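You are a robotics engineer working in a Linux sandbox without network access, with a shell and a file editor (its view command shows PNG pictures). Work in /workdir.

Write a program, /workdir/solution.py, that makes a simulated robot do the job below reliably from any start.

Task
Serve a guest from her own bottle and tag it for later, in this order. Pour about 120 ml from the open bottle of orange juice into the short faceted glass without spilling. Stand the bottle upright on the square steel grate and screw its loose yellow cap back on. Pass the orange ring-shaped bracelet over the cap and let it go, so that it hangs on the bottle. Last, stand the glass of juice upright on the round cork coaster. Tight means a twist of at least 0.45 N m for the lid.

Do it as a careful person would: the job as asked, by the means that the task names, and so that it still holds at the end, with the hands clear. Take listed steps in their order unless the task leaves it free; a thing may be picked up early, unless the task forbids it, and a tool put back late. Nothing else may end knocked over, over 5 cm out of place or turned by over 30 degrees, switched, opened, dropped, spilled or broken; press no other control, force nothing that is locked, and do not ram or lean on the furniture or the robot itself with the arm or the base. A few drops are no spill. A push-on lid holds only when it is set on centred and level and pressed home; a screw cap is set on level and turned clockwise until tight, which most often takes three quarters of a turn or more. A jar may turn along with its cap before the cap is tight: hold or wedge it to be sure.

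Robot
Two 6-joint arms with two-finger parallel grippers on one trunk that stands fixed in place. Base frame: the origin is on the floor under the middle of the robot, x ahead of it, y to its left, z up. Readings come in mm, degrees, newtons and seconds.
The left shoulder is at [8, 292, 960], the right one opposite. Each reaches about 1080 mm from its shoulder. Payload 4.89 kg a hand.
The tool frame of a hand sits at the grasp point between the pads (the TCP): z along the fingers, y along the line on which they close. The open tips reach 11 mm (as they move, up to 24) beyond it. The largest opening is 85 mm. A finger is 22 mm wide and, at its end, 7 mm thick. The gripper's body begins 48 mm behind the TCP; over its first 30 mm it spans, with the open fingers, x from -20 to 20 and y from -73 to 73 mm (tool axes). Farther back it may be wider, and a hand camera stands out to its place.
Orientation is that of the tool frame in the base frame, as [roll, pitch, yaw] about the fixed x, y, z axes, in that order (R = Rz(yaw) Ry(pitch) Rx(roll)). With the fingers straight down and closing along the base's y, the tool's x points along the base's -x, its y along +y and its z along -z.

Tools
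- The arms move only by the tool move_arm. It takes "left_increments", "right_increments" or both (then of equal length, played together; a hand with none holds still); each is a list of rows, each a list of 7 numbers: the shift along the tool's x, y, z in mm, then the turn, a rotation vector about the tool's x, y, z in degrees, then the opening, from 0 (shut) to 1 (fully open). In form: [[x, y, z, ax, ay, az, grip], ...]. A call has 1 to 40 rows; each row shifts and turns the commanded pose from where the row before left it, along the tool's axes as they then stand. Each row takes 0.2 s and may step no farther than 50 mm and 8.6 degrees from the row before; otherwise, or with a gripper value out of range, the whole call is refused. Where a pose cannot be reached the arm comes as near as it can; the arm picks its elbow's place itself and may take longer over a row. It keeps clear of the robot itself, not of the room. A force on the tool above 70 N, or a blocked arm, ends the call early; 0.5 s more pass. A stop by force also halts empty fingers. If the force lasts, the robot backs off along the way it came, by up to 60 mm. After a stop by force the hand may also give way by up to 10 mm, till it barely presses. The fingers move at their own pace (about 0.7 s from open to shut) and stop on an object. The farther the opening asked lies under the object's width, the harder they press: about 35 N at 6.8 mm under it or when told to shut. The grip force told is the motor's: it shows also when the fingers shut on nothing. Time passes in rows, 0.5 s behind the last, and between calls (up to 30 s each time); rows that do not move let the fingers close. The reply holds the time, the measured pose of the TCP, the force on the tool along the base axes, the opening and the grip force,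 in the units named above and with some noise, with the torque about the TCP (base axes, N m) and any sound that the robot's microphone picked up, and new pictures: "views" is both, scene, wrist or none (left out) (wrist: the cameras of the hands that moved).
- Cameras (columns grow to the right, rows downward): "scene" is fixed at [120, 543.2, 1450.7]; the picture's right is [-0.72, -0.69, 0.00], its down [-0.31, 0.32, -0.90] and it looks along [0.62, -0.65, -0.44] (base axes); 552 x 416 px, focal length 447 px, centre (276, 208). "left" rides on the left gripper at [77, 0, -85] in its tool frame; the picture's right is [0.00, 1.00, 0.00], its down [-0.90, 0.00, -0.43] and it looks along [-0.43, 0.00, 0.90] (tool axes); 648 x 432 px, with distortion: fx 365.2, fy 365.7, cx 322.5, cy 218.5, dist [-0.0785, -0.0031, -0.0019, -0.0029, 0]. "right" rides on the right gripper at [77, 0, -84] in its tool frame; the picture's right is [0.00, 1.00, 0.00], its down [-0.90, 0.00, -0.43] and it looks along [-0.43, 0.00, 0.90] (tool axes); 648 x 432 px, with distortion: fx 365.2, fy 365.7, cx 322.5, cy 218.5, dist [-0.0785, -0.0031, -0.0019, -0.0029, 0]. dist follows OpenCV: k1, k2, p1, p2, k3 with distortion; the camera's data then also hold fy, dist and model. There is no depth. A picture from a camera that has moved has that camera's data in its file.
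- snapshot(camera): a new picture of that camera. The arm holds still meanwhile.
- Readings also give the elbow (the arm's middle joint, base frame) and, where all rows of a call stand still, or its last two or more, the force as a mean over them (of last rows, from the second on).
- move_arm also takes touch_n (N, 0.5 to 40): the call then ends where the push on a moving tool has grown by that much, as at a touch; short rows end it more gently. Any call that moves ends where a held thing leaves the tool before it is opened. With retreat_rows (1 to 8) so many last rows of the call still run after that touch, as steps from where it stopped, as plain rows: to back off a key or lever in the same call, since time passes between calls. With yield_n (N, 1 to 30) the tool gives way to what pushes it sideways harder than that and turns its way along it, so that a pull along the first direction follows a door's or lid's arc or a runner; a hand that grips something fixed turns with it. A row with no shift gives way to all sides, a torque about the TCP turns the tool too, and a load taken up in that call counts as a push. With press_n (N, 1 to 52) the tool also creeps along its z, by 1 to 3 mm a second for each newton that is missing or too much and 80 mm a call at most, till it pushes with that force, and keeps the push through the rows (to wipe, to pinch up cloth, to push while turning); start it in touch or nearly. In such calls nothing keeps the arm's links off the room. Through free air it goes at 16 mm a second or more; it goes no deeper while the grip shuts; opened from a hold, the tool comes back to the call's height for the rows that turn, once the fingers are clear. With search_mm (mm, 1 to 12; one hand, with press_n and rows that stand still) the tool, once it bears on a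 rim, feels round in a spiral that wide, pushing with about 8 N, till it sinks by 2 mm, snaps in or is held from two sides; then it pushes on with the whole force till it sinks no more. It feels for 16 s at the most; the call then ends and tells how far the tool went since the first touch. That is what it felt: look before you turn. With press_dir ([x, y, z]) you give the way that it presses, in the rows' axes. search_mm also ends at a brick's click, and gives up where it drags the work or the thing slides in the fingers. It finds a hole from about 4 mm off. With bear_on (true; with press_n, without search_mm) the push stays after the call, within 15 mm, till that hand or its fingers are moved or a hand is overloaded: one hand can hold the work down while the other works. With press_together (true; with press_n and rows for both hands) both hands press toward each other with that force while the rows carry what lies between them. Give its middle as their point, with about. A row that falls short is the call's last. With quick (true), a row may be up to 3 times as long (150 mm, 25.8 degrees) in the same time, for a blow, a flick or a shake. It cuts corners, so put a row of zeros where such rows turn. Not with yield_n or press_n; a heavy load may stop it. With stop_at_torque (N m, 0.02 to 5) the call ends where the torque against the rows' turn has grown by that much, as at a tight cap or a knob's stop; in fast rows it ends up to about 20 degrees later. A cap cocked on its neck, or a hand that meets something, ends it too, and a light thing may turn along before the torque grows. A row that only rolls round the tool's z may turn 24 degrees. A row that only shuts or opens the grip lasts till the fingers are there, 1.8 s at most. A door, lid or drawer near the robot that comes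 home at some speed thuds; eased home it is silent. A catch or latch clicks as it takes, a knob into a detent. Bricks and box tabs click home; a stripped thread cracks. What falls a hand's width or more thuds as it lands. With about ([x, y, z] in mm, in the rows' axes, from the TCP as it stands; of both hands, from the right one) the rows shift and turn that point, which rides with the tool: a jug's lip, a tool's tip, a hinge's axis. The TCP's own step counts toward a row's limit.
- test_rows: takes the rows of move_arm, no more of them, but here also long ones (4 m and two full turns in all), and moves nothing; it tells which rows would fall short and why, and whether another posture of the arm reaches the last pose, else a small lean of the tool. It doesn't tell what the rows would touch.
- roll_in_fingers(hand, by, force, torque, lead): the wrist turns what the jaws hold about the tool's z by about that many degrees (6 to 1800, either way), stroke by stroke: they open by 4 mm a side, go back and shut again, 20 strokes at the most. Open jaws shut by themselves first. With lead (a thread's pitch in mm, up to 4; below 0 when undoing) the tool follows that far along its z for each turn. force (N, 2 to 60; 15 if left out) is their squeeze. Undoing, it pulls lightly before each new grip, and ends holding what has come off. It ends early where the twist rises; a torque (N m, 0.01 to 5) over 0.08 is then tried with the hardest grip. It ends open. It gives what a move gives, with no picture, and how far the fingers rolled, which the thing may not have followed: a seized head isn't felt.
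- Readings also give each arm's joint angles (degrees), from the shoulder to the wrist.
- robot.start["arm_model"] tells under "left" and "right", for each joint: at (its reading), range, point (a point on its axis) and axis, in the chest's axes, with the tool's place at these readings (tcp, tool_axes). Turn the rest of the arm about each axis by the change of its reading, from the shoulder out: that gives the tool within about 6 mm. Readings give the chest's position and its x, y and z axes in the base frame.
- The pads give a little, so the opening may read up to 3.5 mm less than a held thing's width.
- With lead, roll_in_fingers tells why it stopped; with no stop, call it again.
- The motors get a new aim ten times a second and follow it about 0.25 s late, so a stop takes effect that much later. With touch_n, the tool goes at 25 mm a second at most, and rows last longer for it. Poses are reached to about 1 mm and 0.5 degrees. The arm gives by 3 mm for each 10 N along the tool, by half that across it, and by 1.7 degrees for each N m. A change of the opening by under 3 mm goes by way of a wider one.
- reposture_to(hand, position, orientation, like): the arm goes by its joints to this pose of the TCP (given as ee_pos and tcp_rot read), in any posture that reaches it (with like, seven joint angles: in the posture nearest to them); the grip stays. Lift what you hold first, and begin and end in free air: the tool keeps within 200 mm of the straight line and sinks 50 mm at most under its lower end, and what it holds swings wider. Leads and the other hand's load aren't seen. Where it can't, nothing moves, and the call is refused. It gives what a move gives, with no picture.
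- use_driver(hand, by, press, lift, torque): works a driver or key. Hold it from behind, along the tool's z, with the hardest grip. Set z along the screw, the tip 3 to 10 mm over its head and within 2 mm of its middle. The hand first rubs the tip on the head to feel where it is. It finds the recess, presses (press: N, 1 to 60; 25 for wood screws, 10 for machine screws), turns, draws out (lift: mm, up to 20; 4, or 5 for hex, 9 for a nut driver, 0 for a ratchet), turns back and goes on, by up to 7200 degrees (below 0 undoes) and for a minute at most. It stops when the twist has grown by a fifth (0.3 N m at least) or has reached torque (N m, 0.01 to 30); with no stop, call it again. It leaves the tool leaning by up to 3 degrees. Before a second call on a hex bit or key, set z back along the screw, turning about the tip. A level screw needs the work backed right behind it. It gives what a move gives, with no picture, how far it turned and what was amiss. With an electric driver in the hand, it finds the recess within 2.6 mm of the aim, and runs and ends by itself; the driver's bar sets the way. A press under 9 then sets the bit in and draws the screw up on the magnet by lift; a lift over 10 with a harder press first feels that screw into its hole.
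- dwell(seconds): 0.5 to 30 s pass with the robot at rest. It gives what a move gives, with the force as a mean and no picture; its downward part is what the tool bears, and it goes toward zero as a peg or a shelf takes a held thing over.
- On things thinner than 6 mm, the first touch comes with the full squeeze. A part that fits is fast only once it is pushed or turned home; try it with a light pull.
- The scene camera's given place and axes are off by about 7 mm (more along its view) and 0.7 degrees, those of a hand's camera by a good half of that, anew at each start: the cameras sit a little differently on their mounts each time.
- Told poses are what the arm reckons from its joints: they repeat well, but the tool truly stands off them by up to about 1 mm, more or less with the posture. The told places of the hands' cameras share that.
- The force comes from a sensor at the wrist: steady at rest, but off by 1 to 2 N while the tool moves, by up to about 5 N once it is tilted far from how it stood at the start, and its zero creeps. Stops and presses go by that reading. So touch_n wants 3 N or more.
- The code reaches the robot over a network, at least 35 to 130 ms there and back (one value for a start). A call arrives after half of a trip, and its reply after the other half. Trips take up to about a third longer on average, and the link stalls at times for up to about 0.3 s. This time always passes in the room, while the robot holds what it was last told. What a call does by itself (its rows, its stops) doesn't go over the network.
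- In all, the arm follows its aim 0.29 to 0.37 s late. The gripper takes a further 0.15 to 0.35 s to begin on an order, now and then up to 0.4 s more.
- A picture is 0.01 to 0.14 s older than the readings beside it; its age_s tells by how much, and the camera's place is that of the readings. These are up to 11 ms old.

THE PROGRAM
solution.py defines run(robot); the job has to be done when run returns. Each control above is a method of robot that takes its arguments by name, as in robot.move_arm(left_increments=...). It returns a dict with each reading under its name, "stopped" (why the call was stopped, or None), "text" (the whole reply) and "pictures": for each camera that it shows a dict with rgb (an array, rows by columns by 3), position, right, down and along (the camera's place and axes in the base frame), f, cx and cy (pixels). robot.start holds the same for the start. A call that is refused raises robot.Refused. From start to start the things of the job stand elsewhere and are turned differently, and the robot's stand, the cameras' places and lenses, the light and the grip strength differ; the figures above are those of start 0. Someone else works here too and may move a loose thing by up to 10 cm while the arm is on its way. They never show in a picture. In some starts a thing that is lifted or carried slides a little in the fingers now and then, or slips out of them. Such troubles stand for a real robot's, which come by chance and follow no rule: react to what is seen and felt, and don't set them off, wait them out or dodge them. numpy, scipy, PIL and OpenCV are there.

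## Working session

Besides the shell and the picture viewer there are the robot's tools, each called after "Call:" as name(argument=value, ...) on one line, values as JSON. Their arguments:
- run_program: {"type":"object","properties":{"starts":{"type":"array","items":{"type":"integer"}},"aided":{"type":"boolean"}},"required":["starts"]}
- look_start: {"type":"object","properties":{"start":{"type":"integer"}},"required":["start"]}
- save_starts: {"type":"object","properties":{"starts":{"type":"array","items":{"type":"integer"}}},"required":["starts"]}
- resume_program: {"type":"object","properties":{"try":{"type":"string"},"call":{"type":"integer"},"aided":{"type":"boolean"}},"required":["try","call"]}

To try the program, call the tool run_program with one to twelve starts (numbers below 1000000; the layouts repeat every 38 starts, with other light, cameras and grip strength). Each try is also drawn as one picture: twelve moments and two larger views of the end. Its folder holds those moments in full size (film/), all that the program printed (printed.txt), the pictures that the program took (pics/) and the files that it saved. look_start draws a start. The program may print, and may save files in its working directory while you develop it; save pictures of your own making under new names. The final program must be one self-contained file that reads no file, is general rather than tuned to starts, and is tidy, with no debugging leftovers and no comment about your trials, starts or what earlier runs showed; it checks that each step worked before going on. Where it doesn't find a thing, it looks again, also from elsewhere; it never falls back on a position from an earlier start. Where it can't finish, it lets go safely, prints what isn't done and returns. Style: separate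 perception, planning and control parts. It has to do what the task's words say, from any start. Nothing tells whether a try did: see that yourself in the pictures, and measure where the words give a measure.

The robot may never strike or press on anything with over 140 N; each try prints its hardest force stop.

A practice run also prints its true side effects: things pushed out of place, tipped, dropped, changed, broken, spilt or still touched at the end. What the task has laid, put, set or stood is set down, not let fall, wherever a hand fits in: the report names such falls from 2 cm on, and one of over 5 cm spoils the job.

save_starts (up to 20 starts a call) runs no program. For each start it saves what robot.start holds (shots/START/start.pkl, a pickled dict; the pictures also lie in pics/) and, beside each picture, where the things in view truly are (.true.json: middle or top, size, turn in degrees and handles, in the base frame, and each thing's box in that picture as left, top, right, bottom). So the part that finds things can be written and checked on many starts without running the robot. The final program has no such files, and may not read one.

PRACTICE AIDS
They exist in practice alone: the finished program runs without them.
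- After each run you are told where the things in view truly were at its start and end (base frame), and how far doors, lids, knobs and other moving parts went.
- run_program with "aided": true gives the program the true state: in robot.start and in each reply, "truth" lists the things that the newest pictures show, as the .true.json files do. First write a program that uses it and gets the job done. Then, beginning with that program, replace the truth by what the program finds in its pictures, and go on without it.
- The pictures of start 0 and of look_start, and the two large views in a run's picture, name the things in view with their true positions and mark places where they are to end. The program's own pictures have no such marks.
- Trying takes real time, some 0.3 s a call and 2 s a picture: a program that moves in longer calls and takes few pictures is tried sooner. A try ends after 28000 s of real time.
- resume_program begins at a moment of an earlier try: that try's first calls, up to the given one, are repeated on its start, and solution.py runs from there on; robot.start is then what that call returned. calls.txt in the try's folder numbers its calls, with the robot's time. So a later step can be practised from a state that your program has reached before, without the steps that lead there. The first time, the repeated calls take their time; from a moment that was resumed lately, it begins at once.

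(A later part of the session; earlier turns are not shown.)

```bash
cd /workdir; cat src/d_plan_tasks.py
```

```text
# A way to hold a thing: the wrist posture, the tool's pose in the thing's frame, the opening
# before the fingers close, and a cost that ranks it.
Grip = namedtuple("Grip", "flipped tool opening cost")
# A grip used by one arm from one heading.
Grasp = namedtuple("Grasp", "cost side grip heading")
Pour = namedtuple("Pour", "cost grasp heading sense watch")
Screw = namedtuple("Screw", "cost side grip first last")
NO_GRASP = Grasp(np.inf, None, None, None)

HEADINGS = np.arange(-180.0, 180.0, 5.0)
WIDTH = {"bottle": 73.5, "glass": 73.0, "cap": 41.0, "ring": 64.0}
WIDTH_SLACK = 6.0                   # how far from its width the fingers may stop on a thing
CAMERA_IN_TOOL = np.array([77.0, 0.0, -84.0])
LIFT = 30.0                         # how far a thing is raised before it is carried
AWKWARD = 5.0                       # the cost of a step above which things are better moved first
STEEPEST_TILT = 84.0
OVER_ALL_THINGS = TABLE + 245
WORK_AREA = (380.0, -560.0), (1200.0, 600.0)


def side_grip(dip, height, back, cost, flipped=True):
    return Grip(flipped, tool_pose(dip, True, -back, height), FULL_OPENING, cost)


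def top_grip(name, dip, camera_up, cost):
    """A grip on a flat thing with the lowest corner of the pads just clear of the counter."""
    tip, sin, cos = tip_reach(WIDTH[name]), math.sin(math.radians(dip)), math.cos(math.radians(dip))
    ahead = 11 * sin - tip * cos - 11 * (dip - 45) / 45
    tool = tool_pose(dip, camera_up, ahead, 2 + tip * sin + 11 * cos)
    return Grip(False, tool, min(FULL_OPENING, WIDTH[name] + 24), cost)


LEVEL_GRIPS = [side_grip(0, 95, 0, 0.0), side_grip(0, 95, 6, 1.0)]
GRIPS = {
    "bottle": LEVEL_GRIPS + [side_grip(22, 105, 7, 2.0, flipped=False)],
    "glass": [side_grip(16, 41, 5, 0.0), side_grip(12, 44, 5, 0.5), side_grip(8, 47, 6, 1.2),
              side_grip(28, 40, 11, 3.0, flipped=False)],
    "cap": [top_grip("cap", 90, False, 0.0), top_grip("cap", 75, False, 1.0), top_grip("cap", 60, False, 2.0),
            top_grip("cap", 45, True, 4.0)],
    "ring": [top_grip("ring", 90, False, 0.0), top_grip("ring", 75, False, 0.5), top_grip("ring", 60, False, 1.0),
             top_grip("ring", 48, True, 2.0), top_grip("ring", 38, True, 3.0)],
}


def approach(name, tool):
    """Tool poses in the thing's frame, from where the hand has a good look up to the grip."""
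    if HEIGHT[name] < 20:
        steps = [(0, 0, 75), (0, 0, 35), (0, 0, 0)]
    else:
        steps = [(-125, 0, 50 if name == "bottle" else 35), (-75, 0, 0), (-35, 0, 0), (0, 0, 0)]
    return shift(steps) @ tool


def handling_cost(room, side, name, grip, foot, headings):
    """For each heading, the cost of taking the thing from this spot or leaving it there."""
    frames = frame(foot, headings)[:, None]
    under = [n for n in ("grate", "coaster") if n in room.places and foot[2] > TABLE + 3
             and gap(room.places[n].foot, foot) < RADIUS[n]]
    empty = Stance(side, grip.flipped, grip.opening, None)
    loaded = Stance(side, grip.flipped, WIDTH[name], Load(name, grip.tool))
    room = room.without(name)
    cost = grip.cost + room.without(*under).cost(empty, frames @ approach(name, grip.tool))
    possible = np.isfinite(cost)
    cost[possible] += 0.3 * room.cost(loaded, frames[possible] @ shift(LIFT * UP) @ grip.tool)
    return cost


def plan_grasp(room, side, name, grip, near=None):
    """The best heading, near a given one if any, to take a thing from.

    The bottle is taken by its flats and the bracelet beside its chip.
    """
    place = room.places[name]
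    if name == "bottle":
        skew = np.repeat(np.arange(-15.0, 16.0, 5.0), 4)
        headings, extra = wrap(place.yaw + np.tile([0, 90, 180, 270], 7) + skew), (skew / 7) ** 2
    elif name == "ring":
        headings, extra = HEADINGS, np.maximum(0, np.abs(wrap(HEADINGS - place.yaw, 180)) - 40) / 15
    else:
        headings, extra = HEADINGS, 0.0
    if near is not None:
        turn = np.abs(wrap(headings - near))
        extra = extra + np.where(turn < 16, turn / 50, np.inf)
    return cheapest(room, side, grip, place.foot, headings,
                    handling_cost(room, side, name, grip, place.foot, headings) + extra)


def plan_setting_down(room, side, name, grip, foot, extra=0.0):
    return cheapest(room, side, grip, foot, HEADINGS, handling_cost(room, side, name, grip, foot, HEADINGS) + extra)


def cheapest(room, side, grip, foot, headings, costs):
    """The grasp of least cost; among equals, the one that points most nearly away from the shoulder."""
    costs = costs + np.abs(wrap(headings - bearing(foot - room.models[side].base))) / 300
    best = int(np.argmin(costs))
    return Grasp(costs[best], side, grip, headings[best]) if np.isfinite(costs[best]) else NO_GRASP


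def least(plans):
    return min(plans, key=lambda plan: plan.cost, default=NO_GRASP)


def plan_move(room, name, foot, sides=SIDES):
    """The grasp with which one arm takes a thing and also gets it to the foot point."""
    def both_ends(side, grip):
        grasp = plan_grasp(room, side, name, grip)
        if not np.isfinite(grasp.cost):
            return NO_GRASP
        return grasp._replace(cost=grasp.cost + plan_setting_down(room, side, name, grip, foot).cost)

    return least(both_ends(side, grip) for side in sides for grip in GRIPS[name])


def free_spots(room, name, count=24):
    """Clear spots among the things, hence on the counter, roomy and central ones first."""
    feet = np.array([p.foot[:2] for p in room.places.values()])
    walls = ConvexHull(feet, qhull_options="QJ").equations
    spots = np.array(list(itertools.product(np.arange(520.0, 1000.0, 30.0), np.arange(-360.0, 361.0, 30.0))))
    spots = spots[(spots @ walls[:, :2].T + walls[:, 2]).max(1) < 40]
    space = np.min([np.linalg.norm(spots - p.foot[:2], axis=1) - RADIUS[n] - RADIUS[name]
                    for n, p in room.places.items() if n != name], axis=0)
    rank = np.linalg.norm(spots - (820, 0), axis=1) - 2 * np.minimum(space, 90)
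    chosen = []
    for spot in spots[space > 20][np.argsort(rank[space > 20])]:
        if len(chosen) < count and all(gap(spot, c) > 50 for c in chosen):
            chosen.append(np.append(spot, TABLE))
    return chosen


def plan_relay(room, name, judge, good_enough=4.0):
    """A spot to move a thing to so that the next step, which `judge` prices, becomes possible."""
    best_cost, best_spot = np.inf, None
    for tried, spot in enumerate(free_spots(room, name)):
        move = plan_move(room, name, spot)
        if move.cost < best_cost:
            heading = plan_setting_down(room, move.side, name, move.grip, spot).heading
            after = judge(room.having(name, Place(spot, heading)))
            if move.cost + after < best_cost:
                best_cost, best_spot = move.cost + after, spot
            if after < good_enough / 2:
                break
        if best_spot is not None and tried >= 7:
            break
    return best_cost, best_spot


def pouring_frames(glass, heading, sense, tilts):
    """Poses of the bottle as it tips sideways (sense +1: to the left of the heading) over the glass."""
    tilts = np.asarray(tilts, float)
    rad = np.radians(tilts)
    clear = LIFT + BOTTLE_MOUTH * np.cos(rad) + (37 - MOUTH_RADIUS) * np.sin(rad)
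    back = np.interp(tilts, (0, 30, 55, 65), (110, 65, 20, 10))
    lip = np.stack([0 * tilts, -sense * back, np.maximum(clear, HEIGHT["glass"] + 32)], -1)
    tipped = shift(lip) @ spin((1, 0, 0), -sense * tilts) @ shift((0, -sense * MOUTH_RADIUS, -BOTTLE_MOUTH))
    return frame(glass, np.asarray(heading)[..., None]) @ tipped


def plan_tipping(room, side, grip, now):
    """Heading and sense of the pour for an arm that has the bottle at pose `now`, and the watcher's pose."""
    glass = room.places["glass"].foot
    room = room.without("bottle")
    pourer = Stance(side, grip.flipped, WIDTH["bottle"], Load("bottle", grip.tool))
    watcher = Stance(other(side), True, FULL_OPENING, None)
    headings = np.arange(-90.0, 91.0, 10.0)
    ways = [(heading, sense) for sense in (1, -1) for heading in headings]
    poses = np.concatenate([pouring_frames(glass, headings, sense, (0, 20, 40, 60, 72, 90)) for sense in (1, -1)])
    poses = poses @ grip.tool
    costs = room.cost(pourer, poses)
    stands = [tool_pose(0, True, -back, 110) for back in (160, 210, 270)]
    posts = np.concatenate([frame(glass, headings) @ stand for stand in stands])
    behind = glass + np.array([90, 130, 170])[:, None, None] * direction(headings)
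    clutter = sum((np.linalg.norm((behind - place.foot)[..., :2], axis=-1) < RADIUS[name] + 35).any(0)
                  for name, place in room.places.items() if name in ("cap", "ring", "coaster"))
    best = Pour(np.inf, None, None, None, None)
    for i in np.argsort(costs)[:8]:
        if costs[i] >= best.cost:
            break
        heading, sense = ways[i]
        slant = np.cos(np.radians(headings - heading - 90 * sense))
        watch = room.beside(pourer, np.array([now, *poses[i]])).cost(watcher, posts[:, None]) / 2
        watch += np.tile(slant ** 2 + clutter, 3) + np.repeat((0.0, 0.6, 1.5), len(headings))
        if costs[i] + watch.min() < best.cost:
            best = Pour(costs[i] + watch.min(), None, heading, sense, posts[watch.argmin()])
    return best


def pouring_step(history, tilt, portion):
    """How much farther to tip, from the (time, ml) seen so far; None when it is time to stop."""
    times, amounts = np.array(history[-4:]).T
    flow = max(0.0, np.polyfit(times, amounts, 1)[0]) if len(times) > 1 else 0.0
    if amounts[-1] + 1.3 * flow >= portion:
        return None
    if amounts[-1] < 3:
        return 3.0 if tilt < 68 else 1.0
    return 0.5 if flow < (6.0 if amounts[-1] < portion - 35 else 3.0) else 0.0


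def top_of(room, name):
    return room.places[name].foot + HEIGHT[name] * UP


def plan_pour(room):
    """The whole pour with the things where they stand, up to the bottle's place on the grate."""
    def with_grip(side, grip):
        grasp = plan_grasp(room, side, "bottle", grip)
        if not np.isfinite(grasp.cost):
            return NO_GRASP
        pour = plan_tipping(room, side, grip, frame(room.places["bottle"].foot, grasp.heading) @ grip.tool)
        standing = plan_setting_down(room, side, "bottle", grasp.grip, top_of(room, "grate"))
        return pour._replace(cost=pour.cost + grasp.cost + min(standing.cost, 6.0) / 2, grasp=grasp)

    return least(with_grip(side, grip) for side in SIDES for grip in GRIPS["bottle"])


def plan_strokes(room, side, grip, tool, foot):
    """The widest clockwise sweep of headings in which a hand can turn the cap on a bottle."""
    ways = frame(foot + CAP_SEAT * UP, HEADINGS)[:, None] @ shift([(0, 0, 0), (0, 0, 30)]) @ tool
    free = room.without("bottle", "cap").cost(Stance(side, False, grip.opening, None), ways) < 4.5
    roll = room.models[side].solve(ways[:, 0], False)[0][:, 5]
    first, steps = None, 0
    for i in np.flatnonzero(free):
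        n = 0
        while n < 60 and free[i - n - 1] and abs(roll[i - n - 1] - roll[i - n]) < 30:
            n += 1
        if n > steps:
            first, steps = HEADINGS[i], n
    if steps < 7:
        return Screw(np.inf, side, grip, None, None)
    return Screw(grip.cost + 30 / steps, side, grip, first, first - 5.0 * steps)


def plan_holding(room, side):
    return least(plan_grasp(room, side, "bottle", grip) for grip in LEVEL_GRIPS)


def plan_capping(room):
    """The grasp that picks the cap up, priced with the holding and turning that follow."""
    def with_grip(side, grip, hold):
        foot = room.places["bottle"].foot
        holding = room.beside(Stance(hold.side, True, WIDTH["bottle"], None), frame(foot, hold.heading) @ hold.grip.tool)
        screw = plan_strokes(holding, side, grip, grip.tool, foot)
        if not np.isfinite(screw.cost):
            return NO_GRASP
        grasp = plan_grasp(room, side, "cap", grip)
        return grasp._replace(cost=grasp.cost + screw.cost + hold.cost / 2)

    holds = {side: plan_holding(room.without("cap"), other(side)) for side in SIDES}
    return least(with_grip(side, grip, hold) for side, hold in holds.items() if np.isfinite(hold.cost)
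                 for grip in GRIPS["cap"])


def capping_costs(room):
    """For each heading that the bottle may be set on the grate at, how awkward the capping gets."""
    yaws = np.arange(0.0, 90.0, 15.0)
    costs = [min(plan_capping(room.having("bottle", Place(top_of(room, "grate"), yaw))).cost, 15.0) for yaw in yaws]
    return np.interp(HEADINGS, yaws, costs, period=90.0)


def plan_hanging(room, side, grip, tool):
    """The heading at which a hand lowers the bracelet over the cap."""
    seat = room.places["bottle"].foot + RING_SEAT * UP
    ways = frame(seat, HEADINGS)[:, None] @ shift([(0, 0, 0), (0, 0, 45), (0, 0, 90)]) @ tool
    costs = room.without("bottle", "ring").cost(Stance(side, False, grip.opening, None), ways)
    return cheapest(room, side, grip, seat, HEADINGS, costs)


def plan_tagging(room):
    """The grasp that picks the bracelet up, priced with hanging it on the bottle."""
    def with_grip(side, grip):
        grasp = plan_grasp(room, side, "ring", grip)
        if not np.isfinite(grasp.cost):
            return NO_GRASP
        return grasp._replace(cost=grasp.cost + plan_hanging(room, side, grip, grip.tool).cost)

    return least(with_grip(side, grip) for side in SIDES for grip in GRIPS["ring"])


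def plan_look(room, stance, now, target, pitch, distance):
    """Tool poses, best first, from which the hand's camera sees a point about as asked."""
    headings, poses, extra = np.arange(-180.0, 180.0, 15.0), [], []
    for steeper, farther in itertools.product((0, -10, 10, -20), (1.0, 1.25, 0.85, 1.55)):
        tool = tool_pose(pitch + steeper + (-21 if stance.flipped else 21), stance.flipped)
        sight = direction(0.0) * math.cos(math.radians(pitch + steeper)) - UP * math.sin(math.radians(pitch + steeper))
        tool[:3, 3] = -distance * farther * sight - tool[:3, :3] @ CAMERA_IN_TOOL
        poses.append(frame(target, headings) @ tool)
        extra += [abs(steeper) / 12 + abs(math.log(farther)) * 5] * len(headings)
    poses = np.concatenate(poses)
    costs = room.cost(stance, poses[:, None]) + extra + np.linalg.norm(poses[:, :3, 3] - now[:3, 3], axis=1) / 600
    costs += np.abs(wrap(np.tile(headings, 16) - bearing(target - room.models[stance.side].base))) / 90
    bottle = room.places.get("bottle")
    if bottle and gap(bottle.foot, target) > 60:
        cameras = transform(poses, CAMERA_IN_TOOL[None])
        rays = target + np.linspace(0, 1, 16)[:, None] * (cameras - target)
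        near = np.linalg.norm(rays[..., :2] - bottle.foot[:2], axis=-1) < 75
        costs += 4 * (near & (rays[..., 2] < bottle.foot[2] + 260)).any(1)
    order = np.argsort(costs)
    return poses[order[np.isfinite(costs[order])]]


def survey_stops(side, round_):
    """Postures and poses from which a hand's camera sees its half of the counter; others for each round."""
    y, forward, turn = ((170, 0, 0), (60, -50, 15), (300, 30, -20), (200, -90, -10))[round_]
    sign = 1 if side == "left" else -1
    rows = ((False, 430, 1260, 90), (False, 640, 1230, 90), (False, 790, 1200, 70), (True, 620, 1220, 25))
    return [(flipped, frame((x + forward, sign * y - 30, z), sign * turn) @ tool_pose(dip, flipped))
            for flipped, x, z, dip in rows]


def close_to(a, b):
    return np.linalg.norm(a[:3, 3] - b[:3, 3]) < 10 and np.linalg.norm(turn_between(a, b)) < 4


def rest_pose(side, flipped):
    """High and close to the shoulder, clear of all things and of the other arm."""
    y = 1 if side == "left" else -1
    if flipped:
        return frame((560, 420 * y, 1280), 25.0 * y) @ tool_pose(20, True)
    return frame((360, 320 * y, 1290), 0.0) @ tool_pose(90, False)
```

```bash
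cd /workdir; cat src/e_control.py src/f_bench.py
```

```text
# ======================================================================================
# Control
# ======================================================================================

# The most that one row moves (mm, degrees), and whether moves start and end softly.
Pace = namedtuple("Pace", "shift turn soft")
BRISK = Pace(44.0, 8.0, False)
STEADY = Pace(24.0, 5.0, True)
GENTLE = Pace(12.0, 3.0, True)
CREEP = Pace(1.6, 1.0, False)
ROWS_PER_CALL = 40


class Arms:
    """Moves the two arms along given poses and keeps their latest readings."""

    def __init__(self, robot):
        self.robot, self.readings = robot, robot.start
        self.models = {side: ArmModel(robot.start, side) for side in SIDES}
        self.command = {side: FULL_OPENING for side in SIDES}
        self.load = {side: None for side in SIDES}

    def _call(self, control, **arguments):
        try:
            self.readings = getattr(self.robot, control)(**arguments)
        except self.robot.Refused as refusal:
            raise Trouble(f"{control} was refused: {refusal}") from refusal
        return self.readings["stopped"]

    def pose(self, side):
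        pose = shift(self.readings[side + "_ee_pos"])
        pose[:3, :3] = Rotation.from_euler("xyz", self.readings[side + "_tcp_rot"], degrees=True).as_matrix()
        return pose

    def width(self, side):
        return self.readings[side + "_grip_width"]

    def force(self, side):
        return np.array(self.readings.get(side + "_mean force", self.readings[side + "_ft_force"]))

    def torque(self, side):
        return np.array(self.readings[side + "_torque"])

    def stance(self, side):
        flipped = self.readings[side + "_joint angles"][5] < 0
        return Stance(side, flipped, self.width(side), self.load[side])

    def wait(self, seconds):
        self._call("dwell", seconds=seconds)

    def picture(self, side):
        return self.robot.snapshot(camera=side)["pictures"][side]

    def send(self, side, poses, **options):
        """One call that steps through the poses; tells why it stopped early, if it did."""
        rows, now = [], self.pose(side)
        for pose in poses:
            step = now[:3, :3].T @ (pose[:3, 3] - now[:3, 3])
            rows.append([*step.tolist(), *turn_between(now, pose).tolist(), self.command[side] / FULL_OPENING])
            now = pose
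        return self._call("move_arm", **{side + "_increments": rows}, **options)

    def follow(self, side, path, pace, **options):
        """Goes along a path of poses at a pace; tells why it stopped early, if it did."""
        path = [self.pose(side), *path]
        spans = [max(np.linalg.norm(b[:3, 3] - a[:3, 3]) / pace.shift,
                     np.linalg.norm(turn_between(a, b)) / pace.turn, 1e-6) for a, b in zip(path, path[1:])]
        clock = np.concatenate([[0.0], np.cumsum(spans)])
        calls = math.ceil(clock[-1] / (ROWS_PER_CALL - 5))
        count = math.ceil(clock[-1] / calls) + (4 if pace.soft else 0)
        row = np.arange(count) + 0.5
        speed = np.minimum(1, np.minimum(row, count - row) / 4) if pace.soft else np.ones(count)
        for call in range(calls):
            marks = np.interp((call + np.cumsum(speed) / speed.sum()) * clock[-1] / calls, clock, range(len(path)))
            legs = np.minimum(marks.astype(int), len(path) - 2)
            poses = [between(path[i], path[i + 1], [mark - i])[0] for i, mark in zip(legs, marks)]
            stopped = self.send(side, poses, **options)
            if stopped:
                return stopped
            self._make_good(side, poses[-1], 3.0)
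        return None

    def _make_good(self, side, goal, tolerance):
        """Takes up what is left between the tool and its goal."""
        now = self.pose(side)
        off, turned = np.linalg.norm(goal[:3, 3] - now[:3, 3]), np.linalg.norm(turn_between(now, goal))
        if off > 20 or turned > 6:
            raise Trouble(f"the {side} arm fell short by {off:.0f} mm and {turned:.0f} degrees")
        if off > tolerance or turned > tolerance * 0.6:
            self.send(side, between(now, goal, (0.5, 1.0)))

    def move(self, side, path, pace, tolerance=3.0):
        """Goes along a path that should be free, to within the tolerance."""
        stopped = self.follow(side, path, pace)
        if stopped:
            raise Trouble(f"the {side} arm was {stopped}")
        self._make_good(side, path[-1], tolerance)

    def feel(self, side, goal, newtons):
        """Creeps toward the goal until the tool meets something; tells whether it did."""
        return self.follow(side, [goal], CREEP, touch_n=newtons) is not None

    def screw(self, side, point, degrees, step, newtons, torque):
        """Turns clockwise about the upright through a point while pressing down, until the twist grows."""
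        tool, count = self.pose(side), math.ceil(degrees / step)
        up, about = tool[:3, :3].T @ UP, tool[:3, :3].T @ (point - tool[:3, 3])
        row = [0.0, 0.0, 0.0, *(-up * degrees / count).tolist(), self.command[side] / FULL_OPENING]
        self._call("move_arm", **{side + "_increments": [row] * count}, about=about.tolist(),
                   press_n=newtons, press_dir=(-up).tolist(), stop_at_torque=torque)

    def grip(self, side, opening):
        self.command[side] = float(np.clip(opening, 0.0, FULL_OPENING))
        self.send(side, [self.pose(side)])
        return self.width(side)

    def reposture(self, side, pose, flipped):
        joints = self.models[side].solve(pose[None], flipped)[0][0].tolist()
        angles = Rotation.from_matrix(pose[:3, :3]).as_euler("xyz", degrees=True)
        self._call("reposture_to", hand=side, position=pose[:3, 3].tolist(), orientation=angles.tolist(),
                   like=joints[:2] + [0.0] + joints[2:])
        if self.stance(side).flipped != flipped:
            raise Trouble(f"the {side} wrist did not change its posture")



ATTEMPTS = 5


class Bench:
    """The two arms at the counter and what is known of the things on it: looks, takes and puts."""

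    def __init__(self, robot):
        self.arms = Arms(robot)
        self.mounts = {side: np.eye(4) for side in SIDES}
        self.places = {}                # of the things that stand free
        self.floor = OVER_ALL_THINGS    # the arms stay above it
        self.juice = 0.0                # in the glass

    # ---- getting about ----

    def room(self, side=None):
        """The counter as it is known; for one arm, with the other arm where it stands."""
        room = Room(self.arms.models, self.places, self.floor)
        return room.beside(self.arms.stance(other(side)), self.arms.pose(other(side))) if side else room

    def travel(self, side, goal, ignoring=()):
        arms = self.arms
        path = self.room(side).without(*ignoring).route(arms.stance(side), arms.pose(side), goal)
        if path is None:
            raise Trouble(f"the {side} arm has no free way")
        arms.move(side, path, STEADY if arms.load[side] else BRISK)

    def park(self, side):
        rest = rest_pose(side, self.arms.stance(side).flipped)
        if not close_to(self.arms.pose(side), rest):
            self.travel(side, rest)

    def set_posture(self, side, flipped):
        if self.arms.stance(side).flipped != flipped:
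            self.park(side)
            self.arms.reposture(side, rest_pose(side, flipped), flipped)

    # ---- looking ----

    def view(self, side):
        arms = self.arms
        view = View(arms.picture(side), arms.pose(side), arms.width(side), self.mounts[side])
        return view.hide(self.other_arm_solids(side))

    def other_arm_solids(self, side):
        balls, load = self.room(side).balls, self.arms.load[other(side)]
        corners = unit(grid((1, 1, 1), 1))
        solids = [ball[:3] + ball[3] * corners for ball in balls if ball[3] > 0]
        return solids + ([solid_of(load.name, self.held_pose(other(side)))] if load else [])

    def held_pose(self, side):
        return self.arms.pose(side) @ np.linalg.inv(self.arms.load[side].tool)

    def look_of(self, name):
        return "served glass" if name == "glass" and self.juice > 30 else name

    def overview(self, side, stops):
        views = []
        for flipped, pose in stops:
            self.set_posture(side, flipped)
            self.travel(side, pose)
            views.append(self.view(side))
        self.park(side)
        return views

    def survey(self):
        """Finds out how the cameras sit, and where all things are."""
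        views = []
        for side in SIDES:
            own = self.overview(side, survey_stops(side, 0))
            self.mounts[side] = mount_pose(mount_from_pads(own))
            views += [view.mounted(self.mounts[side]) for view in own]
        for name in ("bottle", "grate", "coaster", "cap", "ring", "glass"):
            self.search_counter(name, views)

    def search_counter(self, name, views):
        """Finds a thing anywhere on the counter, taking more pictures until the views show it."""
        for round_ in range(1, 4):
            clear = [view.without(solid_of(n, frame(*p)) for n, p in self.places.items() if n != name)
                     for view in views]
            place, score = search(self.look_of(name), clear, *WORK_AREA)
            if score >= 0.8 * LOOKS[self.look_of(name)].least:
                self.places[name] = place._replace(yaw=chip_yaw(clear, place.foot)) if name == "ring" else place
                if "bottle" in self.places:
                    self.floor = TABLE
                return
            self.floor = OVER_ALL_THINGS
            for side in SIDES:
                if not self.arms.load[side]:
                    views += self.overview(side, survey_stops(side, round_))
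        raise Trouble(f"the {name} is nowhere to be seen")

    def spot(self, side, name):
        """One look at a thing from where the hand is; tells how far it is from where it was thought to be."""
        view, known = self.view(side), self.places[name]
        in_front = [solid_of(n, frame(*p)) for n, p in self.places.items()
                    if HEIGHT[n] > 50 and n != name and gap(p.foot, view.eye) < gap(known.foot, view.eye) + 20
                    and HEIGHT[n] > HEIGHT[name] and (n == "bottle" or self.juice > 30)]
        place = locate(self.look_of(name), view.hide(in_front), known)
        if place is None:
            return np.inf
        self.places[name] = place._replace(yaw=chip_yaw([view], place.foot)) if name == "ring" else place
        return gap(place.foot, known.foot)

    def look_at(self, side, name, pitch=55.0, distance=330.0, keep_clear=None):
        """Brings a hand's camera to where it sees a thing well, and looks."""
        arms, room = self.arms, self.room(side)
        if keep_clear is not None:
            room = room.beside(arms.stance(other(side)), keep_clear)
        target = self.places[name].foot + min(HEIGHT[name] / 2, 60) * UP
        for pose in plan_look(room, arms.stance(side), arms.pose(side), target, pitch, distance)[:4]:
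            try:
                self.travel(side, pose)
            except Trouble:
                continue
            return self.spot(side, name)
        return np.inf

    def find(self, side, name):
        """Looks for a thing that is not where it was thought to be: from above, then all over the counter."""
        for hand, pitch, distance in ((side, 60, 450), (other(side), 60, 450), (side, 42, 520)):
            if not self.arms.load[hand]:
                found = np.isfinite(self.look_at(hand, name, pitch, distance))
                if hand != side:
                    self.park(hand)
                if found:
                    return
        self.search_counter(name, [])

    # ---- handling ----

    def take(self, name, plan):
        """Closes a hand on a thing in the way that `plan` finds best for the room; gives the grasp."""
        arms = self.arms
        for _ in range(ATTEMPTS):
            grasp = plan(self.room())
            if not np.isfinite(grasp.cost):
                raise Trouble(f"there is no way to take the {name}")
            side = grasp.side
            if not arms.load[other(side)]:
                self.park(other(side))
            heading = self.reach(name, grasp)
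            if heading is None:
                continue
            tool = np.linalg.inv(frame(self.places[name].foot, heading)) @ arms.pose(side)
            if abs(arms.grip(side, 0.0) - WIDTH[name]) < WIDTH_SLACK:
                tool[1, 3] = 0.0
                arms.load[side] = Load(name, tool)
                del self.places[name]
                return grasp._replace(heading=heading)
            arms.grip(side, grasp.grip.opening)
            self.back_off(side, name, grasp.grip.tool)
            self.find(side, name)
        raise Trouble(f"the {name} could not be taken")

    def reach(self, name, grasp):
        """Brings the open fingers round a thing, looking on the way; gives the heading, or None to plan anew."""
        arms, side, grip, heading = self.arms, grasp.side, grasp.grip, grasp.heading
        look, near, _, hold = approach(name, grip.tool)
        self.set_posture(side, grip.flipped)
        arms.grip(side, grip.opening)
        self.travel(side, frame(self.places[name].foot, heading) @ look)
        for step, slack in ((near, 20.0), (hold, 10.0)):
            here, off = arms.pose(side), self.spot(side, name)
            if off <= slack:
                heading = plan_grasp(self.room(side), side, name, grip, heading).heading
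            if off > slack or heading is None:
                arms.move(side, [here @ np.linalg.inv(near) @ look if step is hold else here], GENTLE)
                if not np.isfinite(off):
                    self.find(side, name)
                return None
            arms.move(side, [frame(self.places[name].foot, heading) @ step], GENTLE, 1.0)
        return heading

    def back_off(self, side, name, tool):
        """Draws the open fingers away from a thing, the way they came."""
        thing = self.arms.pose(side) @ np.linalg.inv(tool)
        self.arms.move(side, thing @ approach(name, tool)[2::-1], GENTLE)

    def lift(self, side):
        self.arms.move(side, [shift(LIFT * UP) @ self.arms.pose(side)], GENTLE)
        self.check_hold(side)

    def check_hold(self, side):
        """Makes sure that the hand still holds its thing, and sees how the thing sits in the fingers."""
        arms, name = self.arms, self.arms.load[side].name
        if abs(arms.width(side) - WIDTH[name]) > WIDTH_SLACK:
            raise Trouble(f"the {name} slipped out")
        self.view(side)

    def release(self, side):
        """Opens the hand, leaving its thing where it is, and backs off."""
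        arms, (name, tool), thing = self.arms, self.arms.load[side], self.held_pose(side)
        arms.grip(side, WIDTH[name] + 24)
        arms.load[side] = None
        self.back_off(side, name, tool)
        return Place(thing[:3, 3], bearing(thing[:3, 0]))

    def put(self, side, foot, extra=0.0, onto=None):
        """Carries the held thing to a foot point, or onto another thing, and sets it down there."""
        arms, name = self.arms, self.arms.load[side].name
        for _ in range(ATTEMPTS):
            foot = top_of(self.room(), onto) if onto else foot
            grip = Grip(arms.stance(side).flipped, arms.load[side].tool, FULL_OPENING, 0.0)
            placing = plan_setting_down(self.room(), side, name, grip, foot, extra)
            if not np.isfinite(placing.cost):
                raise Trouble(f"there is no way to set the {name} down")
            above = frame(foot + LIFT * UP, placing.heading) @ grip.tool
            if onto:
                ways = [above, *(frame(foot, placing.heading) @ approach(name, grip.tool))]
                off = self.look_at(other(side), onto, keep_clear=np.array(ways))
                if not np.isfinite(off):
                    self.find(other(side), onto)
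                if off > 15:
                    continue
            self.travel(side, frame(top_of(self.room(), onto) + LIFT * UP, placing.heading) @ grip.tool if onto else above)
            self.check_hold(side)
            if not onto or not 15 < self.spot(other(side), onto) < np.inf:
                break
        if not arms.feel(side, shift(-(LIFT + 10) * UP) @ arms.pose(side), 4.0):
            raise Trouble(f"the {name} met nothing to stand on")
        place = self.release(side)
        self.places[name] = place._replace(foot=np.append(place.foot[:2], foot[2]))
        if self.spot(side, name) > 15:
            raise Trouble(f"the {name} did not stay where it was set down")

    def carry(self, name, foot):
        side = self.take(name, lambda room: plan_move(room, name, foot)).side
        self.lift(side)
        self.put(side, foot)

    def make_way(self, judge, names):
        """Moves one of the things to a better spot if the step that `judge` prices is too awkward as they stand."""
        cost = judge(self.room())
        if cost > AWKWARD:
            relayed, spot, name = min(((*plan_relay(self.room(), name, judge), name) for name in names),
                                      key=lambda relay: relay[0])
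            if relayed + 2 < cost:
                self.carry(name, spot)
```

```bash
cd /workdir; cat src/g_job.py dev/build.py dev/spy.py dev/trace.py dev/v.py
```

```text
# ======================================================================================
# The job
# ======================================================================================

PORTION = 120.0


def pour(bench):
    """Takes the bottle and pours the portion while the other hand watches the glass."""
    arms = bench.arms
    bench.make_way(lambda room: plan_pour(room).cost, ("glass", "bottle"))
    grasp = bench.take("bottle", lambda room: plan_pour(room).grasp)
    side, watcher = grasp.side, other(grasp.side)
    bench.set_posture(watcher, True)
    lifted = False
    for _ in range(ATTEMPTS):
        plan = plan_tipping(bench.room(), side, grasp.grip, arms.pose(side))
        if not np.isfinite(plan.cost):
            raise Trouble("the bottle cannot be tipped over the glass")
        bench.travel(watcher, plan.watch)
        off = bench.spot(watcher, "glass")
        if off <= 15:
            if not lifted:
                bench.lift(side)
                lifted = True
            bench.travel(side, pouring_frames(bench.places["glass"].foot, plan.heading, plan.sense, [0])[0] @ arms.load[side].tool)
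            bench.check_hold(side)
            off = bench.spot(watcher, "glass")
            if off <= 8:
                return tip(bench, side, plan)
        if not np.isfinite(off):
            bench.find(watcher, "glass")
    raise Trouble("the glass does not stay in one place")


def tip(bench, side, plan):
    """Tips the bottle by what the other hand's camera sees in the glass, and rights it again."""
    arms, glass, tilt = bench.arms, bench.places["glass"].foot, 0.0

    def tip_to(goal, pace):
        nonlocal tilt
        tilts = np.linspace(tilt, goal, 2 + int(abs(goal - tilt) / 4))[1:]
        arms.move(side, pouring_frames(glass, plan.heading, plan.sense, tilts) @ arms.load[side].tool, pace)
        tilt = goal

    def measure():
        bench.juice = juice_in_glass(bench.view(other(side)), glass)
        return arms.readings["time"], bench.juice

    try:
        tip_to(60.0, STEADY)
        bench.check_hold(side)
        for _ in range(4):
            history = [measure()]
            while (step := pouring_step(history, tilt, PORTION)) is not None:
                if tilt + step > STEEPEST_TILT or len(history) > 80:
                    raise Trouble("the juice does not arrive in the glass")
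                tip_to(tilt + step, BRISK)
                history.append(measure())
            last = tilt
            tip_to(tilt - 12, BRISK)
            arms.wait(3.0)
            if measure()[1] > PORTION - 9:
                return
            tip_to(last - 1.5, STEADY)
    finally:
        tip_to(0.0, STEADY)


def stand_bottle(bench):
    """Sets the bottle on the grate, turned so that a hand can hold it while the cap goes on."""
    side = next((side for side in SIDES if bench.arms.load[side]), None)
    if side is None:
        side = bench.take("bottle", lambda room: plan_move(room, "bottle", top_of(room, "grate"))).side
        bench.lift(side)
    bench.put(side, None, capping_costs(bench.room()), onto="grate")


def screw_cap(bench):
    arms = bench.arms
    bench.make_way(lambda room: plan_capping(room).cost, ("cap", "glass"))
    grasp = bench.take("cap", plan_capping)
    side, holder = grasp.side, other(grasp.side)
    bench.lift(side)
    bench.park(side)
    bench.check_hold(side)
    bench.take("bottle", lambda room: plan_holding(room, holder))
    bottle = bench.held_pose(holder)
    screw = plan_strokes(bench.room(side), side, grasp.grip, arms.load[side].tool, bottle[:3, 3])
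    if not np.isfinite(screw.cost):
        raise Trouble("there is no room to turn the cap")
    seat = bottle[:3, 3] + CAP_SEAT * UP
    bench.travel(side, frame(seat + 55 * UP, screw.first) @ arms.load[side].tool)
    bench.check_hold(side)
    arms.move(side, [frame(seat + 16 * UP, screw.first) @ arms.load[side].tool], GENTLE, 0.6)
    bench.check_hold(side)
    arms.feel(side, frame(seat - 4 * UP, screw.first) @ arms.load[side].tool, 3.0)
    print("cap over seat at touch", bench.held_pose(side)[2, 3] - seat[2], screw.first, screw.last)
    tighten(bench, side, screw, seat)
    bench.release(side)
    bench.view(side)
    bench.park(side)
    place = bench.release(holder)
    bench.places["bottle"] = place


def tighten(bench, side, screw, seat):
    arms, turned = bench.arms, 0.0
    tool = arms.load[side].tool
    slack = arms.torque(side)[2]
    while turned < 720:
        start = bearing(bench.held_pose(side)[:3, 0])
        left = (start - screw.last) % 360
        if left < 8 or left > 345:
            arms.grip(side, WIDTH["cap"] + 12)
            foot = np.append(seat[:2], bench.held_pose(side)[2, 3])
            arms.move(side, frame(foot, np.linspace(screw.last, screw.first, 12)) @ tool, BRISK, 0.6)
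            slack = arms.torque(side)[2]
            arms.grip(side, 0.0)
            continue
        twist = arms.torque(side)[2] - slack
        if twist > 0.62:
            return
        step, sweep = (1.5, 9.0) if twist > 0.15 else (6.0, min(left, 200))
        arms.screw(side, bench.held_pose(side)[:3, 3], min(sweep, left), step, 8.0, max(0.1, 0.3 - twist))
        turned += (start - bearing(bench.held_pose(side)[:3, 0]) + 20) % 360 - 20
        print("turned", round(turned), "twist", round(arms.torque(side)[2] - slack, 2), "high", bench.held_pose(side)[:3, 3] - seat, arms.readings["stopped"] is not None)
    raise Trouble("the cap does not get tight")


def hang_bracelet(bench):
    arms = bench.arms
    bench.make_way(lambda room: plan_tagging(room).cost, ("ring",))
    grasp = bench.take("ring", plan_tagging)
    side = grasp.side
    bench.lift(side)
    hanging = plan_hanging(bench.room(side), side, grasp.grip, arms.load[side].tool)
    seat = bench.places["bottle"].foot + RING_SEAT * UP
    bench.travel(side, frame(seat + 100 * UP, hanging.heading) @ arms.load[side].tool)
    bench.check_hold(side)
    arms.move(side, [frame(seat + 68 * UP, hanging.heading) @ arms.load[side].tool], GENTLE, 1.0)
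    bench.check_hold(side)
    arms.feel(side, frame(seat + 4 * UP, hanging.heading) @ arms.load[side].tool, 3.0)
    print("ring over seat", bench.held_pose(side)[:3, 3] - seat)
    bench.release(side)
    bench.view(side)


def serve_glass(bench):
    def plan(room):
        return plan_move(room, "glass", top_of(room, "coaster"))

    bench.make_way(lambda room: plan(room).cost, ("glass",))
    side = bench.take("glass", plan).side
    bench.lift(side)
    bench.put(side, None, onto="coaster")


def run(robot):
    bench = Bench(robot)
    bench.survey()
    for step in (pour, stand_bottle, screw_cap, hang_bracelet, serve_glass):
        step(bench)
    for side in SIDES:
        bench.park(side)
import sys,glob
extra=sys.argv[1:]
parts=sorted(glob.glob('/workdir/src/*.py'))
s=''.join(open(p).read() for p in parts)+''.join(open(f'/workdir/dev/{e}.py').read() for e in extra)
open('/workdir/solution.py','w').write(s)
compile(s,'solution.py','exec'); print(len(s.splitlines()),'lines')


# ---- development only: records every call ----
import pickle as _pickle, sys as _sys, time as _time, traceback as _tb
np.set_printoptions(precision=1, suppress=True, linewidth=200)
LOG = []
TRUTH = {}
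_KEY = {'bottle': 'bottle', 'glass': 'glass', 'grate': 'grate', 'bracelet': 'ring', 'coaster': 'coaster', 'lid': 'cap'}
def note(**kw):
    LOG.append(dict(call='note', **kw))
class Spy:
    def __init__(s, robot):
        s._r = robot; s.start = robot.start; s.Refused = robot.Refused
        s._take('start', {}, robot.start)
    def _take(s, name, kw, r):
        tags = []; f = _sys._getframe(2)
        while f and len(tags) < 9:
            if f.f_code.co_name == 'run': break
            n = f.f_locals.get('name'); tags.append(f.f_code.co_name + (':' + n if isinstance(n, str) else '')); f = f.f_back
        truth = r.get('truth') or []
        truth = {_KEY.get(t['name'].split()[-1], t['name']): t for t in (truth['things'] if isinstance(truth, dict) else truth)}
        if r.get('pictures'): TRUTH.update(truth)
        rr = {k: v for k, v in r.items() if k not in ('pictures', 'truth')}
        pics = {c: {k: v for k, v in p.items() if k != 'rgb'} for c, p in (r.get('pictures') or {}).items()}
        LOG.append(dict(call=name, kw=kw, r=rr, pics=pics, truth=truth, tags=tags[::-1], wall=_time.time(), cpu=_time.process_time()))
    def __getattr__(s, name):
        def call(**kw):
            r = getattr(s._r, name)(**kw); s._take(name, kw, r); return r
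        return call
_real_run = run
def run(robot):
    try:
        _real_run(Spy(robot))
    except Exception:
        print(_tb.format_exc())
    finally:
        _pickle.dump(LOG, open('log.pkl', 'wb'))
        calls = [e for e in LOG if e['call'] != 'note']
        print('calls', len(calls), 'pics', sum(len(e['pics']) for e in calls), 'wall %.0f cpu %.0f' % (calls[-1]['wall'] - calls[0]['wall'], calls[-1]['cpu'] - calls[0]['cpu']), 'sim', [e['r']['time'] for e in calls if 'time' in e['r']][-1])

def _wrap(cls, meth, after):
    f = getattr(cls, meth)
    def g(self, *a, **k):
        r = f(self, *a, **k); after(self, r, *a, **k); return r
    setattr(cls, meth, g)
def _t(b): return '%5.0f #%d' % (b.arms.readings['time'], sum(e['call'] != 'note' for e in LOG) - 1)
def _err(b, name):
    if name not in TRUTH or name not in b.places: return ''
    p, t = b.places[name], TRUTH[name]
    return 'err %s' % (p.foot[:2] - t['centre'][:2]) + (' yaw %.0f' % wrap(p.yaw - t['yaw'], 90) if name == 'bottle' else '')
def _spot(b, r, side, name):
    note(what='spot', name=name, place=tuple(b.places[name]), off=r, juice=b.juice)
    print(_t(b), 'spot', side[0], name, 'off %.1f' % r, b.places[name].foot, _err(b, name))
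_wrap(Bench, 'spot', _spot)
_wrap(Bench, 'search_counter', lambda b, r, name, views: print(_t(b), 'found', name, b.places[name].foot, _err(b, name)))
_wrap(Bench, 'take', lambda b, r, name, plan: print(_t(b), 'took', name, r.side, 'dip %.0f' % math.degrees(math.asin(-r.grip.tool[2, 2])), 'heading %.0f' % r.heading, 'cost %.1f' % r.cost, 'width', b.arms.width(r.side)))
_wrap(Bench, 'check_hold', lambda b, r, side: note(what='hold', side=side, load=tuple(b.arms.load[side])))
_wrap(Bench, 'survey', lambda b, r: note(what='mounts', mounts=b.mounts))
_ps = pouring_step
def pouring_step(history, tilt, portion):
    r = _ps(history, tilt, portion); print('   %.1f:%.0f' % (tilt, history[-1][1]), end='' if r is not None else '\n'); return r
_wrap(Bench, 'put', lambda b, r, side, *a, **k: print(_t(b), 'put; juice %.0f' % b.juice))
import pickle,json,sys,glob,time,warnings
for f in ('a_base','b_see_core','b_see_things'): exec(open(f'/workdir/src/{f}.py').read())
np.set_printoptions(precision=2,suppress=True,linewidth=200)
def toolof(r,c):
    T=shift(r[c+'_ee_pos']); T[:3,:3]=Rotation.from_euler('xyz',r[c+'_tcp_rot'],degrees=True).as_matrix(); return T
def oldlog(run):
    out=[]
    for e in pickle.load(open(f'/workdir/runs/{run}/log.pkl','rb')):
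        for c,p in e['r']['pictures'].items():
            if c!='scene': out.append((c,p,toolof(e['last'],c),e['last'][c+'_grip_width'],e['tag']))
    return out
def upright(v,xy,z0,z1,half,k=4,img=None,foot=900):
    d=unit(np.r_[np.array(xy[:2])-v.eye[:2],0]); r=np.cross(d,UP)
    a,z=np.meshgrid(np.arange(-half,half,1/k),np.arange(z1,z0,-1/k))
    u,w=v.project(np.r_[xy[:2],foot]+a[...,None]*r+z[...,None]*UP)
    im=cv2.remap((v.rgb if img is None else img).astype(np.uint8),u.astype(np.float32),w.astype(np.float32),cv2.INTER_CUBIC)
    for zz in range(int(z0),int(z1)):
        if zz%10==0:
            y=int((z1-zz)*k); cv2.line(im,(0,y),(12,y),(255,255,255)); cv2.putText(im,str(zz),(14,y+3),0,0.35,(255,255,0))
    for aa in range(-half,half):
        if aa%10==0: x=int((aa+half)*k); cv2.line(im,(x,0),(x,10),(255,255,255)); cv2.line(im,(x,im.shape[0]-10),(x,im.shape[0]),(255,255,255))
    return im
def crop(v,centre,half_mm,size=400,img=None,pts=None,gain=1.0,label=None):
    u,w=v.project(np.asarray(centre,float)); h=half_mm/v.pixel_size(np.asarray(centre,float)); k=size/2/h
    A=np.array([[k,0,size/2-k*u],[0,k,size/2-k*w]],float)
    im=cv2.warpAffine(np.clip((v.rgb if img is None else img)*gain,0,255).astype(np.uint8),A,(size,size),flags=cv2.INTER_CUBIC)
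    if pts is not None:
        pu,pw=v.project(pts.reshape(-1,3))
        for a,b in zip(pu,pw):
            if np.isfinite(a+b): cv2.circle(im,(int((a*k+A[0,2])*16),int((b*k+A[1,2])*16)),14,(0,255,0),-1,cv2.LINE_AA,4)
    if label: cv2.putText(im,str(label),(3,12),0,0.4,(255,255,0))
    return im
def stretch(im,g=9):
    f=(im[...,0]+im[...,1])/2; f=f-cv2.GaussianBlur(f,(0,0),6); return np.repeat(np.clip(128+f*g,0,255)[...,None],3,2)
def hcat(ims):
    h=max(i.shape[0] for i in ims); return np.hstack([cv2.copyMakeBorder(i,0,h-i.shape[0],0,2,cv2.BORDER_CONSTANT) for i in ims])
def tile(ims,cols):
    rows=[hcat(ims[i:i+cols]) for i in range(0,len(ims),cols)]; w=max(r.shape[1] for r in rows)
    return np.vstack([cv2.copyMakeBorder(r,0,2,0,w-r.shape[1],cv2.BORDER_CONSTANT) for r in rows])
def show(im,name='m'): cv2.imwrite(f'/workdir/dev/{name}.png',np.ascontiguousarray(im[:,:,::-1]).astype(np.uint8))

_LOGS={}
def load(run):
    """calls of a run; each picture gets its file, tool pose and opening"""
    if run in _LOGS: return _LOGS[run]
    d=f'/workdir/runs/{run}'; L=pickle.load(open(d+'/log.pkl','rb'))
    files=[f for f in sorted(glob.glob(d+'/pics/*.png')) if not f.split('/')[-1].startswith('000_')]
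    last=None; T={}; k=0; n=-1
    for e in L:
        if e['call']=='note': continue
        n+=1; e['n']=n
        if 'left_ee_pos' in e['r']: last=e['r']
        e['last']=last
        if e['pics']: T={**T,**e['truth']}
        e['known']=T
        for c,p in sorted(e['pics'].items()):
            if e['call']=='start': p['file']=d+f'/pics/000_{c}.png'
            else: p['file']=files[k]; k+=1; assert p['file'].endswith(c+'.png'),(p['file'],c)
    _LOGS[run]=L; return L
def viewof(e,c=None,mount=np.eye(4)):
    c=c or next(iter(e['pics'])); p=dict(e['pics'][c]); p['rgb']=cv2.imread(p['file'])[:,:,::-1]
    v=View(p,toolof(e['last'],c),e['last'][c+'_grip_width'],mount); v.side=c; v.e=e; return v
def shots(run): return [e for e in load(run) if e['call']=='snapshot' and 'scene' not in e['pics']]
def feet(e):
    out={}
    for n,t in e['known'].items():
        if n in HEIGHT: out[n]=Place(np.array([*t['centre'][:2],t['foot_top_z'][0]]),t['yaw']+(90 if n=='ring' else 0))
    return out
def mounts(run):
    S=shots(run); out={}
    for c in SIDES:
        vs=[viewof(e) for e in S if c in e['pics'] and e['last'][c+'_grip_width']>84.5][:5]
        if vs: out[c]=mount_from_pads(vs)
    return out
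def views(run):
    import os
    f=f'/workdir/runs/{run}/mounts.pkl'
    if not os.path.exists(f): pickle.dump(mounts(run),open(f,'wb'))
    M=pickle.load(open(f,'rb'))
    return [viewof(e,None,mount_pose(M[next(iter(e['pics']))])) for e in shots(run)]
def visible(v,p,m=30):
    u,w=v.project(np.asarray(p,float)); return m<u<648-m and m<w<432-m and not v.hidden[int(w),int(u)]
def brightness(rgb): return np.log(smooth(rgb[..., 0] + rgb[..., 1], 0.6) + 20)
```

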